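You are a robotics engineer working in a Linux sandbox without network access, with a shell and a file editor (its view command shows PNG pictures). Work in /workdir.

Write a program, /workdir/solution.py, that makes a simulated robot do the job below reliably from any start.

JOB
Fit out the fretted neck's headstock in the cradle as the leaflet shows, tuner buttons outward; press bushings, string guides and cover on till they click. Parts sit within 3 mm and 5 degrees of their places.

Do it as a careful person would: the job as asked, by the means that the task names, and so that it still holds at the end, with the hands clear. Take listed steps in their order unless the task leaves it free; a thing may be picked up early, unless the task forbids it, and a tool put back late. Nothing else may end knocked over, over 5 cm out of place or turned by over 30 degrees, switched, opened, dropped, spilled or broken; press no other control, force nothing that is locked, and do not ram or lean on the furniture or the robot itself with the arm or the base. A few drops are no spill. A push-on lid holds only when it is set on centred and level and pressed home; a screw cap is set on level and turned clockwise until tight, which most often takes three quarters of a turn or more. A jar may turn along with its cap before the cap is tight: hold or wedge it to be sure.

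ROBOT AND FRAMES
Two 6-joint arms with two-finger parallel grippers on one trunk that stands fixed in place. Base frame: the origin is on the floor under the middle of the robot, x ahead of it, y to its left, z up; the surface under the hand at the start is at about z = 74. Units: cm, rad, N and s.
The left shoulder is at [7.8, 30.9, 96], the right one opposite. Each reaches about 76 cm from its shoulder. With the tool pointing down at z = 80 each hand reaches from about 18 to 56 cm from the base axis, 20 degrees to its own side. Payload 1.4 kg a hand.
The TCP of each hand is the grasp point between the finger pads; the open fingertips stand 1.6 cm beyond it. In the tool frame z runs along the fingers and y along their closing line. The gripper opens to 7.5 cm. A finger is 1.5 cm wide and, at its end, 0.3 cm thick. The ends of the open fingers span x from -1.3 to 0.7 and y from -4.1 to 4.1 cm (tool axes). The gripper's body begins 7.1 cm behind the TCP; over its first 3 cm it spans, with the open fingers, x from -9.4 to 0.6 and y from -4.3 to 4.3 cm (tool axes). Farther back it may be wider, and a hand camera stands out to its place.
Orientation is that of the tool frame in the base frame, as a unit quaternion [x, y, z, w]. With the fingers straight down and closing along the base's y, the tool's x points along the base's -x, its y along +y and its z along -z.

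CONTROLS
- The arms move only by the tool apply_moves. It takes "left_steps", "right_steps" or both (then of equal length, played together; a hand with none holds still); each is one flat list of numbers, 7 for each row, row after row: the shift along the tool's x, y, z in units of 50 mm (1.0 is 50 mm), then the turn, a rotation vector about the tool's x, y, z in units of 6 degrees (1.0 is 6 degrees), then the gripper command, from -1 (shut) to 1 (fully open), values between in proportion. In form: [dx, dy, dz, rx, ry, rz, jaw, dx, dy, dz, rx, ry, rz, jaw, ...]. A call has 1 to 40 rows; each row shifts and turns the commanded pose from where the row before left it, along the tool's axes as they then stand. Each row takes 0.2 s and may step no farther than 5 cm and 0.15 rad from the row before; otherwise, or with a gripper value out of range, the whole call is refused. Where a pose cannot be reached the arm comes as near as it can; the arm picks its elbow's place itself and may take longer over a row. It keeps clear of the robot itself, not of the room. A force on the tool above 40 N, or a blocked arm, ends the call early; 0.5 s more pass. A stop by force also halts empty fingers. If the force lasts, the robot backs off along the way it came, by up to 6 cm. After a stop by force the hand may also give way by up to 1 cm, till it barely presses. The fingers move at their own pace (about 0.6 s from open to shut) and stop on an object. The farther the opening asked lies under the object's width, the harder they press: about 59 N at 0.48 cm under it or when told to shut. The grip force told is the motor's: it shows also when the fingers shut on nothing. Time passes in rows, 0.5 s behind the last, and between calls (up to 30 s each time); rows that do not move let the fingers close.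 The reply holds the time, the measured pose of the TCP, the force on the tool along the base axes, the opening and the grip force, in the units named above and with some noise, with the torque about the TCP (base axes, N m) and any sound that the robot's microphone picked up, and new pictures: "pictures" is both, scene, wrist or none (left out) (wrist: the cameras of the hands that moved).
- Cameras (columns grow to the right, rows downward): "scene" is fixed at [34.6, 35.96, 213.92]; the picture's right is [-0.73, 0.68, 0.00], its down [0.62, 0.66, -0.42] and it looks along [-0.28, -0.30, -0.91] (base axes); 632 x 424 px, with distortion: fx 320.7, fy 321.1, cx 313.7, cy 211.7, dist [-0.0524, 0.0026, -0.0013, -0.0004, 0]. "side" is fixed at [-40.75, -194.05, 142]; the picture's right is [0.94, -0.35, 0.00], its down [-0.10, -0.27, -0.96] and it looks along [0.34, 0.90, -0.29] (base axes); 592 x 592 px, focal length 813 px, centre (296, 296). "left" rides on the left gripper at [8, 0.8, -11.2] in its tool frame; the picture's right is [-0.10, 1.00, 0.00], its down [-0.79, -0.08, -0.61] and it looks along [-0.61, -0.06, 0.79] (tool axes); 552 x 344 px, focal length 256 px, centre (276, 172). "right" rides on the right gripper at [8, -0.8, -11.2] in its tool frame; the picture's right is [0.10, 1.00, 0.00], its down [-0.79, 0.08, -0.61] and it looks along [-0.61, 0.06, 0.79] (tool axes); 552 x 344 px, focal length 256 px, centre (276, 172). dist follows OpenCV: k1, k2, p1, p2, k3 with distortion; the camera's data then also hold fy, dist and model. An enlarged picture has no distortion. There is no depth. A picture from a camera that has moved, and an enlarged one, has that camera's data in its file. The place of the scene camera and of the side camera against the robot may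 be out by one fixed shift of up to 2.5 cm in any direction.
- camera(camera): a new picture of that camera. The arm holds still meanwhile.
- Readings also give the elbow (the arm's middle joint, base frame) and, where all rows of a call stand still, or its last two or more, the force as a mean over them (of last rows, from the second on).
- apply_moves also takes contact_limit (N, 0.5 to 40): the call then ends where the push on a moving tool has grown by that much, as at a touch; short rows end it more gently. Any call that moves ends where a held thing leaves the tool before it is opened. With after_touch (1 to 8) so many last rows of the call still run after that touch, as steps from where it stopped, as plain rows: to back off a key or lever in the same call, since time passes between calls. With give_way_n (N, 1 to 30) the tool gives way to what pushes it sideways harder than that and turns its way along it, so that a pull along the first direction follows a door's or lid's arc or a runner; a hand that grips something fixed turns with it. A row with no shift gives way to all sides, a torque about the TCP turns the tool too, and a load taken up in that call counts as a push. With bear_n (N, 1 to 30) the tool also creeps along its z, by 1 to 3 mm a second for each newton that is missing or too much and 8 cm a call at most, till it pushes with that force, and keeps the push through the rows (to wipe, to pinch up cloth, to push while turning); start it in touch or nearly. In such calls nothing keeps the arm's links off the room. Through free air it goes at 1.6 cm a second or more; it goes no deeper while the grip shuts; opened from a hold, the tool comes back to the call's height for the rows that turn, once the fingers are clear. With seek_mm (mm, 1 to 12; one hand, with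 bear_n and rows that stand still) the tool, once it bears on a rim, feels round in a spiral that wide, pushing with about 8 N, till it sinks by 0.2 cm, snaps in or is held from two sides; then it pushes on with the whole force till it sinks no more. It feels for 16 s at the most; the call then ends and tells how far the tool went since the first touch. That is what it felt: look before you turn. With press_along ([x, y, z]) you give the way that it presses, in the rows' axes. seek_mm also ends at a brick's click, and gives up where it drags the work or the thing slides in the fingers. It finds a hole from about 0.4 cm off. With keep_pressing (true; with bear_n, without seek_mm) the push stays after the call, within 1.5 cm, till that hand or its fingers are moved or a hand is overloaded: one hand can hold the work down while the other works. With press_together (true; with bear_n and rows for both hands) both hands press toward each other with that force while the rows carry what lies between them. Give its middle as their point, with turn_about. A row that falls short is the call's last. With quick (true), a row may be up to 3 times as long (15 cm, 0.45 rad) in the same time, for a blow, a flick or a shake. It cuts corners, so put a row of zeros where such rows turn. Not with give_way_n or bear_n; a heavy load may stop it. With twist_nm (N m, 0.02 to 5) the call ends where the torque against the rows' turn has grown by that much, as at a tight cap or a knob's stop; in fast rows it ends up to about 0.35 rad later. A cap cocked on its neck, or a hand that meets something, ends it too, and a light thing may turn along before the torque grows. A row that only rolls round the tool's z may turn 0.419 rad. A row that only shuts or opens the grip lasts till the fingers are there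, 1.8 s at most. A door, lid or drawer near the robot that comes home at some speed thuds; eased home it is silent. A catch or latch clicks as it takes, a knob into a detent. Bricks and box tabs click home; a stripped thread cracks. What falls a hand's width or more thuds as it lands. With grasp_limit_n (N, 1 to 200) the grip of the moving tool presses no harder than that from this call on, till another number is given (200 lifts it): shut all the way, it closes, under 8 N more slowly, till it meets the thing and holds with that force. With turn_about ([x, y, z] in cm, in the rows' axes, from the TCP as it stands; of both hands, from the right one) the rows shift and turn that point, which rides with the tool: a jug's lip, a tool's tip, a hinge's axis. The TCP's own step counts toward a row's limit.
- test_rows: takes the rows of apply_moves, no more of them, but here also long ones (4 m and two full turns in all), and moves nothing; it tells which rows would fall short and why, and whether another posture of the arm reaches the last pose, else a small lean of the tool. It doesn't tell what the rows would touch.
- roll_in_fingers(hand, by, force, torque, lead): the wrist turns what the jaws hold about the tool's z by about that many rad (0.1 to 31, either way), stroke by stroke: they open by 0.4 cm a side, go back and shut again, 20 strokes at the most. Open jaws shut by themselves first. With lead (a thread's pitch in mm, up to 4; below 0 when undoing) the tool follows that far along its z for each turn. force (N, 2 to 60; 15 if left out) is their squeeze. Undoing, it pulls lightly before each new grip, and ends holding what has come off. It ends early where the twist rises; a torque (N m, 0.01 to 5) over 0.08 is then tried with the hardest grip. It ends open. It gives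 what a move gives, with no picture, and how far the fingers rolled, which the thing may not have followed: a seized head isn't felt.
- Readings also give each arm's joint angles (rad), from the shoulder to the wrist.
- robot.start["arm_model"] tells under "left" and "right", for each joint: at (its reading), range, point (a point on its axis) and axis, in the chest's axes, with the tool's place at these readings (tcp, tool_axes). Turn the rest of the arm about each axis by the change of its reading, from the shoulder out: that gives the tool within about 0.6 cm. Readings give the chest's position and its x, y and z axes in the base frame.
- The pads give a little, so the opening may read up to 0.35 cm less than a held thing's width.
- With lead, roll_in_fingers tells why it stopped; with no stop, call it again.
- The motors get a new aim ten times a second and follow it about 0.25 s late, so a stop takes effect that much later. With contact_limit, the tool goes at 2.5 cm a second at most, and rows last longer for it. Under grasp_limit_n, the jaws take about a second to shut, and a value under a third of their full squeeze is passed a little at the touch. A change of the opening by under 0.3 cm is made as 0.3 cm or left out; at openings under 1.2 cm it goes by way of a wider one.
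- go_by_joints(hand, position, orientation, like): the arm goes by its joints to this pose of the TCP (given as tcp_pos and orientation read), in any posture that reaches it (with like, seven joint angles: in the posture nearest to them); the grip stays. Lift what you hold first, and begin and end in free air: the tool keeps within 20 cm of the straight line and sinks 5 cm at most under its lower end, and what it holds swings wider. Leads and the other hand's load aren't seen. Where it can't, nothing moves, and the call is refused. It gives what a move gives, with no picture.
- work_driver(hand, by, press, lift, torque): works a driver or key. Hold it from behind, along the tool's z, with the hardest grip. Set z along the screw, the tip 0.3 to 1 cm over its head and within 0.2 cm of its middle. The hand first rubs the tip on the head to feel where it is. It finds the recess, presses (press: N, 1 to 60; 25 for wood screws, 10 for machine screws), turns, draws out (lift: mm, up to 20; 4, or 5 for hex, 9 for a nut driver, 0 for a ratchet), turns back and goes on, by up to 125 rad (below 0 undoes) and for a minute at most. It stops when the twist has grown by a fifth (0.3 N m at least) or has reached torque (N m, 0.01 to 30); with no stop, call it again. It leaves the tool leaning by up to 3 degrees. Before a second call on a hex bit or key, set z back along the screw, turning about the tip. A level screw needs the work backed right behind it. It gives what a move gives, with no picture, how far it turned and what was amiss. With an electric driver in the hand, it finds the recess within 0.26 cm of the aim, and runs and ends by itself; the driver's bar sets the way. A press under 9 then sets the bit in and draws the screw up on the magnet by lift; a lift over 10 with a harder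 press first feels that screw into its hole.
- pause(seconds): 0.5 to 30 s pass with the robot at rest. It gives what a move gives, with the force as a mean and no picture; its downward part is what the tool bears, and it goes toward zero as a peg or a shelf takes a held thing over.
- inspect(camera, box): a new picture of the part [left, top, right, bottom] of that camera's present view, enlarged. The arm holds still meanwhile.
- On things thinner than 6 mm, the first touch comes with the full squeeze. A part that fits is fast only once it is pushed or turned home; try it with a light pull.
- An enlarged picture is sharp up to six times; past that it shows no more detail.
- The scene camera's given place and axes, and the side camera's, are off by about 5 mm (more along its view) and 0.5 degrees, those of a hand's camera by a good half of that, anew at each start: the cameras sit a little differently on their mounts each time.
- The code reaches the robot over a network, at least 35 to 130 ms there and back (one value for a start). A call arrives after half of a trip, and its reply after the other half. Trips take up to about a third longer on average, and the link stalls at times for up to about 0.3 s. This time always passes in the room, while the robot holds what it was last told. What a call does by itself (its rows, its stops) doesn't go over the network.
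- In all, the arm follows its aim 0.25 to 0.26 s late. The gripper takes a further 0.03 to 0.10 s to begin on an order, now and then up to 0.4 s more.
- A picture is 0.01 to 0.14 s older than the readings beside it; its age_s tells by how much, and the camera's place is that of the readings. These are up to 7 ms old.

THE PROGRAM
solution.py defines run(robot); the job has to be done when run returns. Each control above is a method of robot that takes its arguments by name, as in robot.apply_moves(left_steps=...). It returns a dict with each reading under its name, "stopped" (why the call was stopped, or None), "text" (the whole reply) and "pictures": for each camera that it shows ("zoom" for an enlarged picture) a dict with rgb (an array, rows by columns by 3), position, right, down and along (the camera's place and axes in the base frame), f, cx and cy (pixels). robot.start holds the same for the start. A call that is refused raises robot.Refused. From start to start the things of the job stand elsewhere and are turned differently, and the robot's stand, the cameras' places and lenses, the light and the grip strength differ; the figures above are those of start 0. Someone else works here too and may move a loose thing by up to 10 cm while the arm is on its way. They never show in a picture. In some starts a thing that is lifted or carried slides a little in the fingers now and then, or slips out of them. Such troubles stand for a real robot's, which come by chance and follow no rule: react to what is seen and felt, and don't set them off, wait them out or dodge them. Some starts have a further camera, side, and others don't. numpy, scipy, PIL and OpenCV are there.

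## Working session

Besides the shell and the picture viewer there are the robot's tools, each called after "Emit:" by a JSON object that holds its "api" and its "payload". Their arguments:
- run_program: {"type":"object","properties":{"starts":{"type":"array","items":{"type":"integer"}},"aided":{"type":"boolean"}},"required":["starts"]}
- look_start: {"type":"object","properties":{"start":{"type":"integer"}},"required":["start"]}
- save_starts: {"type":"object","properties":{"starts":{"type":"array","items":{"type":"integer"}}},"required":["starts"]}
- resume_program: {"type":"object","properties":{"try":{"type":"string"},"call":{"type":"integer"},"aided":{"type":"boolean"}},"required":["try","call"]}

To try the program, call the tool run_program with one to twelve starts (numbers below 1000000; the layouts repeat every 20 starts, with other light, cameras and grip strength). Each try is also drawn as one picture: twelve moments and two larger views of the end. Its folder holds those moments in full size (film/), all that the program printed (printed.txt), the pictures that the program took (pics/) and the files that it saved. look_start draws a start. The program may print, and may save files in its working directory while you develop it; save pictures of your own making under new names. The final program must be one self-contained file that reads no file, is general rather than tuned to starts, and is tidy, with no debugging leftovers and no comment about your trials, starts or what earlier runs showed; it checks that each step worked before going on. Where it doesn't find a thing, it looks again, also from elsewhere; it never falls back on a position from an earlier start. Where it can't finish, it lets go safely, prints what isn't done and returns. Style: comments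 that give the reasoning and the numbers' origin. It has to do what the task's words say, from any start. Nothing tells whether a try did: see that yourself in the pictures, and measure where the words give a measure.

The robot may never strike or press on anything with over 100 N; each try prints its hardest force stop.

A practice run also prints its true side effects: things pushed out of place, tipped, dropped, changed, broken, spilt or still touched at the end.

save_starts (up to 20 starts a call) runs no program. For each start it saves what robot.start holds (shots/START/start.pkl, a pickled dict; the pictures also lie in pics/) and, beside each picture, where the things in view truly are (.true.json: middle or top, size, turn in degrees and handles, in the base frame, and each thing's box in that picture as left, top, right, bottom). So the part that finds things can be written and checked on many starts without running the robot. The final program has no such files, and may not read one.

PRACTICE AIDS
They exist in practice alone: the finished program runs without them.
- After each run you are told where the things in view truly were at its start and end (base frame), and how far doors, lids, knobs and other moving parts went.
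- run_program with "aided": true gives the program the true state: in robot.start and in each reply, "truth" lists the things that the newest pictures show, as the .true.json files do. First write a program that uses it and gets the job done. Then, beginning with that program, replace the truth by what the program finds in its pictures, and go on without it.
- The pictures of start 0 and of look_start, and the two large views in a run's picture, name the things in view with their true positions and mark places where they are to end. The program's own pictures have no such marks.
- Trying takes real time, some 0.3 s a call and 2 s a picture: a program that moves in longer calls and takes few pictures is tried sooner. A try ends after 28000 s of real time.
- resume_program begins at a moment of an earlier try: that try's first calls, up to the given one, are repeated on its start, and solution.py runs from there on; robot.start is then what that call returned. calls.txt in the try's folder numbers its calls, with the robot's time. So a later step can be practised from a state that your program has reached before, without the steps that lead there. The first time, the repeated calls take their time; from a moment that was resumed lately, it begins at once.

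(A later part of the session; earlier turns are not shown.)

```bash
cd /workdir && mkdir -p bak && cp -r src bak/src_1115 && wc -l src/*.py && cat src/1_maths.py src/2_shapes.py
```

```text
   115 src/1_maths.py
   281 src/2_shapes.py
   247 src/3_vision.py
   367 src/4_arm.py
   416 src/5_scene.py
   157 src/6_evidence.py
   214 src/7_survey.py
   235 src/8_plan.py
   225 src/9a_hands.py
   176 src/9b_job.py
  2433 total
"""Fit out a guitar headstock: machine heads, neck, bushings, string guides, cover and nut.

The fits leave about half a millimetre, while the arms' readings are out by a centimetre.  So the
program keeps a model of the bench, fits it to the edges in the hand cameras' pictures, and learns
the arms' errors along with the places of the things in one Kalman filter.  One hand works; the
other watches from the side, which gives the depth that a single camera lacks.

Units are cm, rad and N.  Poses are 4 x 4 matrices; a twist is (shift, rotation vector).
"""
import collections
import contextlib
import functools
import itertools
import re

import cv2
import numpy as np
from scipy.spatial import ConvexHull, cKDTree
from scipy.spatial.transform import Rotation

DEG = np.pi / 180
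X, Y, UP = np.eye(3)
norm = np.linalg.norm


class Setback(Exception):
    """A step did not work; it can be tried again after a fresh look, at the given place if there is one."""

    def __init__(self, reason, place=None):
        super().__init__(reason)
        self.place = place


class Halt(Exception):
    """An arm has met something, or has lost its load."""


# ------------------------------------------------------------------------------------ poses

def rot(vector):
    return cv2.Rodrigues(np.asarray(vector, float))[0]


def unrot(R):
    return cv2.Rodrigues(R)[0].ravel()


def pose(R, p):
    T = np.eye(4)
    T[:3, :3], T[:3, 3] = R, p
    return T


def at(x, y, z, yaw=0.0):
    return pose(rot([0, 0, yaw]), [x, y, z])


def twist(x):
    return pose(rot(x[3:]), x[:3])


def untwist(T):
    return np.concatenate([T[:3, 3], unrot(T[:3, :3])])


def inv(T):
    return pose(T[:3, :3].T, -T[:3, :3].T @ T[:3, 3])


def difference(A, B):
    """Shift and turn from A to B, along the axes of the frame they are given in."""
    return np.r_[B[:3, 3] - A[:3, 3], unrot(B[:3, :3] @ A[:3, :3].T)]


def apply(T, points):
    return np.asarray(points, float) @ T[:3, :3].T + T[:3, 3]


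def raised(T, height):
    return pose(T[:3, :3], T[:3, 3] + height * UP)


def adjoint(T):
    """Matrix that carries a twist from the frame T into T's parent frame."""
    x, y, z = T[:3, 3]
    A = np.zeros((6, 6))
    A[:3, :3] = A[3:, 3:] = T[:3, :3]
    A[:3, 3:] = np.array([[0, -z, y], [z, 0, -x], [-y, x, 0]]) @ T[:3, :3]
    return A


def unit(v):
    return v / max(norm(v), 1e-9)


def angle(a, b):
    return np.arccos(np.clip(unit(a) @ unit(b), -1, 1))


def bearing(v):
    return np.arctan2(v[1], v[0])


def swing(a, b):
    """Shortest rotation that takes direction a to direction b."""
    axis = np.cross(a, b)
    if norm(axis) < 1e-6:
        axis = np.cross(a, [1, 0, 0] if abs(unit(a)[0]) < 0.9 else [0, 1, 0])
    return rot(unit(axis) * angle(a, b))


def tool_axes(yaw, pitch):
    """Fingers down, leaning by pitch toward the heading yaw; the camera trails behind them."""
    return rot([0, 0, yaw]) @ rot([0, -pitch, 0]) @ np.diag([-1.0, 1.0, -1.0])


# ----------------------------------------------------------------------------------- shapes

class Solid:
    """A convex body.  If it has a finish, its outline is looked for in pictures."""

    def __init__(self, corners, finish=None):
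        self.corners, self.finish = np.asarray(corners, float), finish
        planes = ConvexHull(self.corners).equations
        planes = planes[np.unique(planes.round(3), axis=0, return_index=True)[1]]
        self.normals, self.offsets = planes[:, :3], planes[:, 3]
        self.middle = (self.corners.min(0) + self.corners.max(0)) / 2
        self.radius = norm(self.corners - self.middle, axis=1).max()

    def distance(self, points):
        """Never more than the true distance; negative inside."""
        return (points @ self.normals.T + self.offsets).max(1)

    def hides(self, points, eye, grow):
        """Which points have this body, grown by that much, between them and the eye."""
        hidden = np.zeros(len(points), bool)
        rays, toward = points - eye, self.middle - eye
        miss = toward @ toward - (rays @ toward) ** 2 / (rays * rays).sum(1)
        near = np.flatnonzero(miss < (self.radius + abs(grow)) ** 2)
        if len(near):
            start = points[near] @ self.normals.T + self.offsets - grow
            slope = self.normals @ eye + self.offsets - grow - start
            cross = -start / np.where(slope == 0, 1e-12, slope)
            enter = np.where(slope < 0, cross, 0).max(1, initial=0)
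            hidden[near] = enter < np.where(slope >= 0, cross, 1).min(1, initial=1)
        return hidden

    def skin(self):
        """Points along the edges, close enough that no finger slips between them."""
        step = np.clip(self.radius / 5, 0.25, 2.0)
        faces = self.corners[ConvexHull(self.corners).simplices]
        ends = np.concatenate([faces[:, [0, 1]], faces[:, [1, 2]], faces[:, [2, 0]]])
        points = np.vstack([np.linspace(a, b, 2 + int(norm(b - a) / step)) for a, b in ends])
        return points[np.unique((points / step).round(), axis=0, return_index=True)[1]]


class Shape:
    """Convex solids, and the creases on them that show as edges (n x 2 x 3)."""

    def __init__(self, solids, creases=()):
        self.solids = list(solids)
        ends = np.concatenate([np.zeros((0, 2, 3)), *creases]).reshape(-1, 3)
        self.creases = np.arange(len(ends)).reshape(-1, 2)
        self.corners = np.vstack([ends] + [s.corners for s in self.solids])
        self.middle = (self.corners.min(0) + self.corners.max(0)) / 2
        self.radius = norm(self.corners - self.middle, axis=1).max()

    def skin(self):
        return np.vstack([s.skin() for s in self.solids])

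    def distance(self, points, limit):
        """Least distance of the points from this shape, up to the limit."""
        for solid in self.solids:
            near = points[((points - solid.middle) ** 2).sum(1) < (solid.radius + max(limit, 0)) ** 2]
            if len(near):
                limit = min(limit, solid.distance(near).min())
        return limit


def gap(a, pose_a, b, pose_b, limit):
    """Room between two shapes, up to the limit."""
    T = inv(pose_b) @ pose_a
    if norm(apply(T, a.middle) - b.middle) > a.radius + b.radius + limit:
        return limit
    limit = b.distance(apply(T, a.skin), limit)
    return a.distance(apply(inv(T), b.skin), limit)


def ring(radius, z, x=0.0, y=0.0, sides=24):
    a = np.arange(sides) * 2 * np.pi / sides
    return np.c_[x + radius * np.cos(a), y + radius * np.sin(a), np.full(sides, z)]


def lathe(*profile, sides=24):
    return np.vstack([ring(r, z, sides=sides) for r, z in profile])


def box(xs, ys, zs, rounding=0.0):
    corners = np.array([[x, y, z] for x in xs for y in ys for z in zs], float)
    if not rounding:
        return corners
    octant = np.array([[1, 0, 0], [0, 1, 0], [0, 0, 1], [1, 1, 0], [1, 0, 1], [0, 1, 1], [1, 1, 1]])
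    octant = octant / norm(octant, axis=1)[:, None] - 1
    return np.vstack([c + rounding * octant * np.sign(c - corners.mean(0)) for c in corners])


def level(outline, z):
    return np.c_[np.asarray(outline, float), np.full(len(outline), z)]


def oblong(xs, ys, z):
    return level([(xs[0], ys[0]), (xs[1], ys[0]), (xs[1], ys[1]), (xs[0], ys[1])], z)


def line(points):
    points = np.asarray(points, float)
    return np.stack([points[:-1], points[1:]], 1)


def loop(points):
    return line(np.vstack([points, points[:1]]))


def span(middle, half):
    return middle - half, middle + half


# All sizes below are measured from close-up pictures of the parts.  The frames of the cradle and
# of the neck have their origin under the middle pair of posts, with x toward the headstock's tip.
BENCH_Z = 74.0
PITCH, ROW = 3.8, 2.4
POSTS = [(i * PITCH, j * ROW) for j in (-1, 1) for i in (-1, 0, 1)]

BOARD_TOP, BOARD_HALF, BOARD_END, BOARD_LENGTH = 1.97, 6.62, 9.69, 69.05
PLATE_TOP, PLATE_BACK, PLATE_FRONT, PLATE_HALF, POCKET_HALF = 2.33, -6.78, 7.18, 6.18, 1.08
SADDLE_BACK, SADDLE_FRONT, SADDLE_GAP, SADDLE_HALF, SADDLE_TOP = -55.36, -49.3, 2.77, 4.61, 4.37
TUNER_HALF, TUNER_HEIGHT = 0.97, 1.07


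def cradle_shape():
    board_x, board_y = (BOARD_END - BOARD_LENGTH, BOARD_END), span(0, BOARD_HALF)
    plate_x, plate_y, plate_z = (PLATE_BACK, PLATE_FRONT), span(0, PLATE_HALF), (BOARD_TOP, PLATE_TOP)
    saddle_x, floor = (SADDLE_BACK, SADDLE_FRONT), BOARD_TOP + TUNER_HEIGHT
    # The plate is a lattice of bars round the pockets, so that their floors count as seen.
    cuts_x = np.r_[PLATE_BACK, np.ravel([span(i * PITCH, POCKET_HALF) for i in (-1, 0, 1)]), PLATE_FRONT]
    cuts_y = np.r_[-PLATE_HALF, span(-ROW, POCKET_HALF), span(ROW, POCKET_HALF), PLATE_HALF]
    solids = [box(board_x, board_y, (0, BOARD_TOP)), box(saddle_x, span(0, SADDLE_GAP), (BOARD_TOP, floor))]
    solids += [box(xs, plate_y, plate_z) for xs in cuts_x.reshape(-1, 2)]
    solids += [box(plate_x, ys, plate_z) for ys in cuts_y.reshape(-1, 2)]
    creases = [loop(oblong(span(x, POCKET_HALF), span(y, POCKET_HALF), z)) for x, y in POSTS for z in plate_z]
    creases += [loop(oblong(plate_x, plate_y, z)) for z in plate_z]
    creases += [loop(oblong(board_x, board_y, BOARD_TOP)), loop(oblong(saddle_x, span(0, SADDLE_GAP), floor))]
    for side in (-1, 1):
        inner, lip, outer = side * SADDLE_GAP, side * (SADDLE_GAP + 0.5), side * SADDLE_HALF
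        solids.append(np.vstack([box(saddle_x, (inner, outer), (BOARD_TOP, SADDLE_TOP - 0.5)),
                                 oblong(saddle_x, (lip, outer), SADDLE_TOP)]))
        creases += [loop(oblong(saddle_x, (lip, outer), SADDLE_TOP)),
                    loop(oblong(saddle_x, (inner, outer), BOARD_TOP))]
    return Shape(map(Solid, solids), creases)


BLOCK_X, BLOCK_Y, BLOCK_TOP = 19.2, -1.4, 1.32        # its usual place by the cradle
BLOCK_HALF_X, BLOCK_HALF_Y = 5.2, 7.83
PEG_X, PEG_STEP_X, PEG_Y, PEG_STEP_Y, PEG_RADIUS, PEG_TOP = -0.21, 3.2, 5.48, 3.5, 0.26, 2.19
RAIL_X, RAIL_Y, RAIL_HALF, RAIL_GAP, RAIL_TOP = 1.8, -5.34, 1.61, 0.51, 1.54


def block_shape():
    xs, ys = span(0, BLOCK_HALF_X), span(0, BLOCK_HALF_Y)
    peg = lathe((PEG_RADIUS, BLOCK_TOP), (PEG_RADIUS, PEG_TOP - 0.1), (PEG_RADIUS / 2, PEG_TOP), sides=12)
    solids = [Solid(box(xs, ys, (0, BLOCK_TOP)))]
    solids += [Solid(peg + [PEG_X + i * PEG_STEP_X, PEG_Y - j * PEG_STEP_Y, 0], 'wood')
               for i in (0, 1) for j in (0, 1, 2)]
    solids += [Solid(box(span(RAIL_X, RAIL_HALF), span(y, 0.12), (BLOCK_TOP, RAIL_TOP)), 'wood')
               for y in span(RAIL_Y, RAIL_GAP)]
    holes = [loop(ring(0.25, BLOCK_TOP, PEG_X - PEG_STEP_X, PEG_Y - j * PEG_STEP_Y, 12)) for j in (0, 1)]
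    return Shape(solids, [loop(oblong(xs, ys, BLOCK_TOP))] + holes)


HEAD_TOP, HOLE_RADIUS = 1.36, 0.5
GUIDE_X, GUIDE_Y, GUIDE_HOLE = -1.9, 1.2, 0.23
RECESS_X, RECESS_HALF_X, RECESS_HALF_Y = -5.3, 1.16, 0.49
RAMP_FOOT, RAMP_KNEE, RAMP_TOP = -7.21, -8.49, 2.29
SLOT_X, SLOT_HALF, SLOT_FLOOR = -9.3, 0.34, 1.87
FRETBOARD_TOP, NECK_HALF, HEEL_X, HEEL_HALF = 2.41, 2.13, -56.25, 2.81
HEAD_OUTLINE = [(-7.51, 2.31), (-5.64, 4.00), (5.89, 3.68), (6.50, 0.99), (7.86, -1.20),
                (5.29, -3.67), (-5.68, -3.96), (-7.50, -2.30)]


def neck_shape():
    across, (back, front) = span(0, NECK_HALF), span(SLOT_X, SLOT_HALF)
    board = [(back, NECK_HALF), (HEEL_X, HEEL_HALF), (HEEL_X, -HEEL_HALF), (back, -NECK_HALF)]
    solids = [np.vstack([level(HEAD_OUTLINE, 0), level(HEAD_OUTLINE, HEAD_TOP)]),
              np.vstack([box((front, RAMP_FOOT), across, (0, HEAD_TOP)), oblong((front, RAMP_KNEE), across, RAMP_TOP)]),
              box((back, front), across, (0, SLOT_FLOOR)),
              np.vstack([level(board, 0.8), level(board, FRETBOARD_TOP)]),
              box((HEEL_X, HEEL_X + 8), span(0, HEEL_HALF - 0.1), (0, 0.8))]
    creases = [loop(ring(HOLE_RADIUS, HEAD_TOP, x, y)) for x, y in POSTS]
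    creases += [loop(ring(GUIDE_HOLE, HEAD_TOP, GUIDE_X, y, 16)) for y in span(0, GUIDE_Y)]
    creases += [loop(oblong(span(RECESS_X, RECESS_HALF_X), span(0, RECESS_HALF_Y), HEAD_TOP)),
                line(level(HEAD_OUTLINE, HEAD_TOP)), loop(level(board, FRETBOARD_TOP)),
                loop(oblong((front, RAMP_KNEE), across, RAMP_TOP))]
    creases += [line([(x, -NECK_HALF, z), (x, NECK_HALF, z)])
                for x, z in ((back, SLOT_FLOOR), (front, SLOT_FLOOR), (RAMP_FOOT, HEAD_TOP))]
    return Shape(map(Solid, solids), creases)


COLLAR_RADIUS, COLLAR_TOP, POST_RADIUS, POST_KNEE, POST_TIP, POST_TOP = 0.46, 1.53, 0.29, 3.51, 0.22, 3.77
SHAFT_RADIUS, SHAFT_Z, BUTTON_HALF, BUTTON_NEAR, BUTTON_FAR, BUTTON_THICK = 0.19, 0.79, 0.9, 2.2, 3.39, 0.28


def tuner_shape():
    """A machine head: origin under the post, button toward +y."""
    shaft = lathe((SHAFT_RADIUS, TUNER_HALF - 0.05), (SHAFT_RADIUS, BUTTON_NEAR + 0.1), sides=12)
    return Shape([
        Solid(box(span(0, TUNER_HALF), span(0, TUNER_HALF), (0, TUNER_HEIGHT), 0.12), 'gold'),
        Solid(lathe((COLLAR_RADIUS, TUNER_HEIGHT - 0.05), (COLLAR_RADIUS, COLLAR_TOP - 0.1),
                    (POST_RADIUS, COLLAR_TOP), sides=16), 'gold'),
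        Solid(lathe((POST_RADIUS, COLLAR_TOP - 0.05), (POST_RADIUS, POST_KNEE), (POST_TIP, POST_TOP)), 'steel'),
        Solid(shaft[:, [0, 2, 1]] + SHAFT_Z * UP, 'gold'),
        Solid(box(span(0, BUTTON_HALF), (BUTTON_NEAR, BUTTON_FAR), span(SHAFT_Z, BUTTON_THICK), 0.25), 'pale')])


SLEEVE_RADIUS, SLEEVE_TOP, FLANGE_RADIUS, FLANGE_KNEE = 0.46, 0.75, 0.72, 1.09
BUSHING_RIM, BUSHING_TOP, BORE_RADIUS = 0.63, 1.23, 0.32


def bushing_shape():
    return Shape([Solid(lathe((SLEEVE_RADIUS - 0.05, 0), (SLEEVE_RADIUS, 0.07), (SLEEVE_RADIUS, SLEEVE_TOP + 0.05)), 'gold'),
                  Solid(lathe((FLANGE_RADIUS, SLEEVE_TOP), (FLANGE_RADIUS, FLANGE_KNEE),
                              (BUSHING_RIM, BUSHING_TOP), sides=32), 'gold')],
                 [loop(ring(BORE_RADIUS, z)) for z in (0, BUSHING_TOP)] + [loop(ring(BUSHING_RIM, BUSHING_TOP))])


PIN_RADIUS, PIN_TOP, STEP_RADIUS, STEP_TOP = 0.19, 0.78, 0.38, 1.08
KNOB_RADIUS, KNOB_KNEE, KNOB_RIM, KNOB_TOP = 0.59, 1.58, 0.42, 1.7


def guide_shape():
    return Shape([Solid(lathe((PIN_RADIUS / 2, 0), (PIN_RADIUS, 0.15), (PIN_RADIUS, PIN_TOP + 0.05), sides=16), 'steel'),
                  Solid(lathe((STEP_RADIUS, PIN_TOP), (STEP_RADIUS, STEP_TOP + 0.05)), 'steel'),
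                  Solid(lathe((KNOB_RADIUS, STEP_TOP), (KNOB_RADIUS, KNOB_KNEE), (KNOB_RIM, KNOB_TOP), sides=32), 'steel')],
                 [loop(ring(KNOB_RIM, KNOB_TOP)), loop(ring(KNOB_RADIUS, KNOB_KNEE))])


TAB_HALF_X, TAB_HALF_Y, TAB_TOP, COVER_HALF_X, COVER_HALF_Y, COVER_TOP = 1.12, 0.39, 0.67, 1.7, 0.94, 1.2


def cover_shape():
    layers = []
    for inset, z in ((0, TAB_TOP), (0, COVER_TOP - 0.17), (0.05, COVER_TOP - 0.05), (0.17, COVER_TOP)):
        disc = ring(COVER_HALF_Y - inset, z, sides=32)
        layers += [disc[disc[:, 0] * side > -0.01] + [side * (COVER_HALF_X - COVER_HALF_Y), 0, 0] for side in (-1, 1)]
    return Shape([Solid(box(span(0, TAB_HALF_X), span(0, TAB_HALF_Y), (0, TAB_TOP + 0.05), 0.05), 'pale'),
                  Solid(np.vstack(layers), 'pale')])


NUT_HALF_X, NUT_HALF_Y, NUT_TOP, GROOVE_STEP = 0.3, 2.15, 1.11, 0.7


def nut_shape():
    xs, ys = span(0, NUT_HALF_X), span(0, NUT_HALF_Y)
    grooves = [line([(x, i * GROOVE_STEP + side * 0.05, NUT_TOP) for x in xs]) for i in np.arange(6) - 2.5 for side in (-1, 1)]
    return Shape([Solid(box(xs, ys, (0, NUT_TOP)), 'pale')], [loop(oblong(xs, ys, NUT_TOP))] + grooves)


# A finger's cross-sections from the tip back: tool z, x of the back and front edges, and y of the
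# inner and outer faces, counted from half the opening.
FINGER = [(1.6, -0.4, 0.62, -0.02, 0.286), (-1.16, -2.9, 0.65, 0.07, 0.763), (-3.5, -5.05, 0.66, 0.23, 1.73),
          (-7.1, -9.4, 0.66, 0.3, 3.2)]
TIP_Z, TIP_BACK, TIP_FRONT = FINGER[0][:3]


def finger_shape(side):
    """One finger; its creases are the edges that outline it in its own hand's camera."""
    cuts = np.array([oblong((back, front), (side * inner, side * outer), z) for z, back, front, inner, outer in FINGER])
    creases = [line(cuts[0, :3]), line(cuts[:3, 0]), line(cuts[:3, 2])]
    return Shape([Solid(cuts[i:i + 2].reshape(-1, 3)) for i in range(len(cuts) - 1)], creases)


FINGERS = {side: finger_shape(side) for side in (-1, 1)}
# The gripper's body, its motor and the camera on its stalk, each 0.6 cm larger than it is.
HAND_BODY = Shape(map(Solid, [box((-10, 1.2), span(0, 5.6), (-10.7, -6.6)), box((-8.2, -0.6), span(0, 3.8), (-18, -10)),
                              box((-1, 10.6), span(0, 2.6), (-14.5, -9.6))]))
GRIPPER = Shape(HAND_BODY.solids[:1])
# What stands round the cradle, in its frame, each 1 cm larger than it is: the window sill that
# overhangs the heel end, the leaflet on its stand, and the wall.
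ROOM = Shape(map(Solid, [box((-75, -17.8), (-30, -6.2), (18.5, 25.5)),
                         np.vstack([oblong((-14.5, 30), (-30, -10), 0), oblong((-14.5, 30), (-30, -20), 30)]),
                         box((-75, 50), (-40, -24.5), (0, 60))]))
BENCH_X, BENCH_Y = (-62.0, 33.0), (-10.8, 25.8)       # the part of the top that is open from above
# The robot's own platform and mast (lowest and highest corners in the base frame), and how far it keeps
# the middles of the gripper's body and of the camera from them.
TRUNK, TRUNK_GAPS = np.array([[(-14, -44, 80), (13, 44, 89.5)], [(-8, -5, 89), (3, 5, 150)]]), np.array([9.7, 6.0])
```

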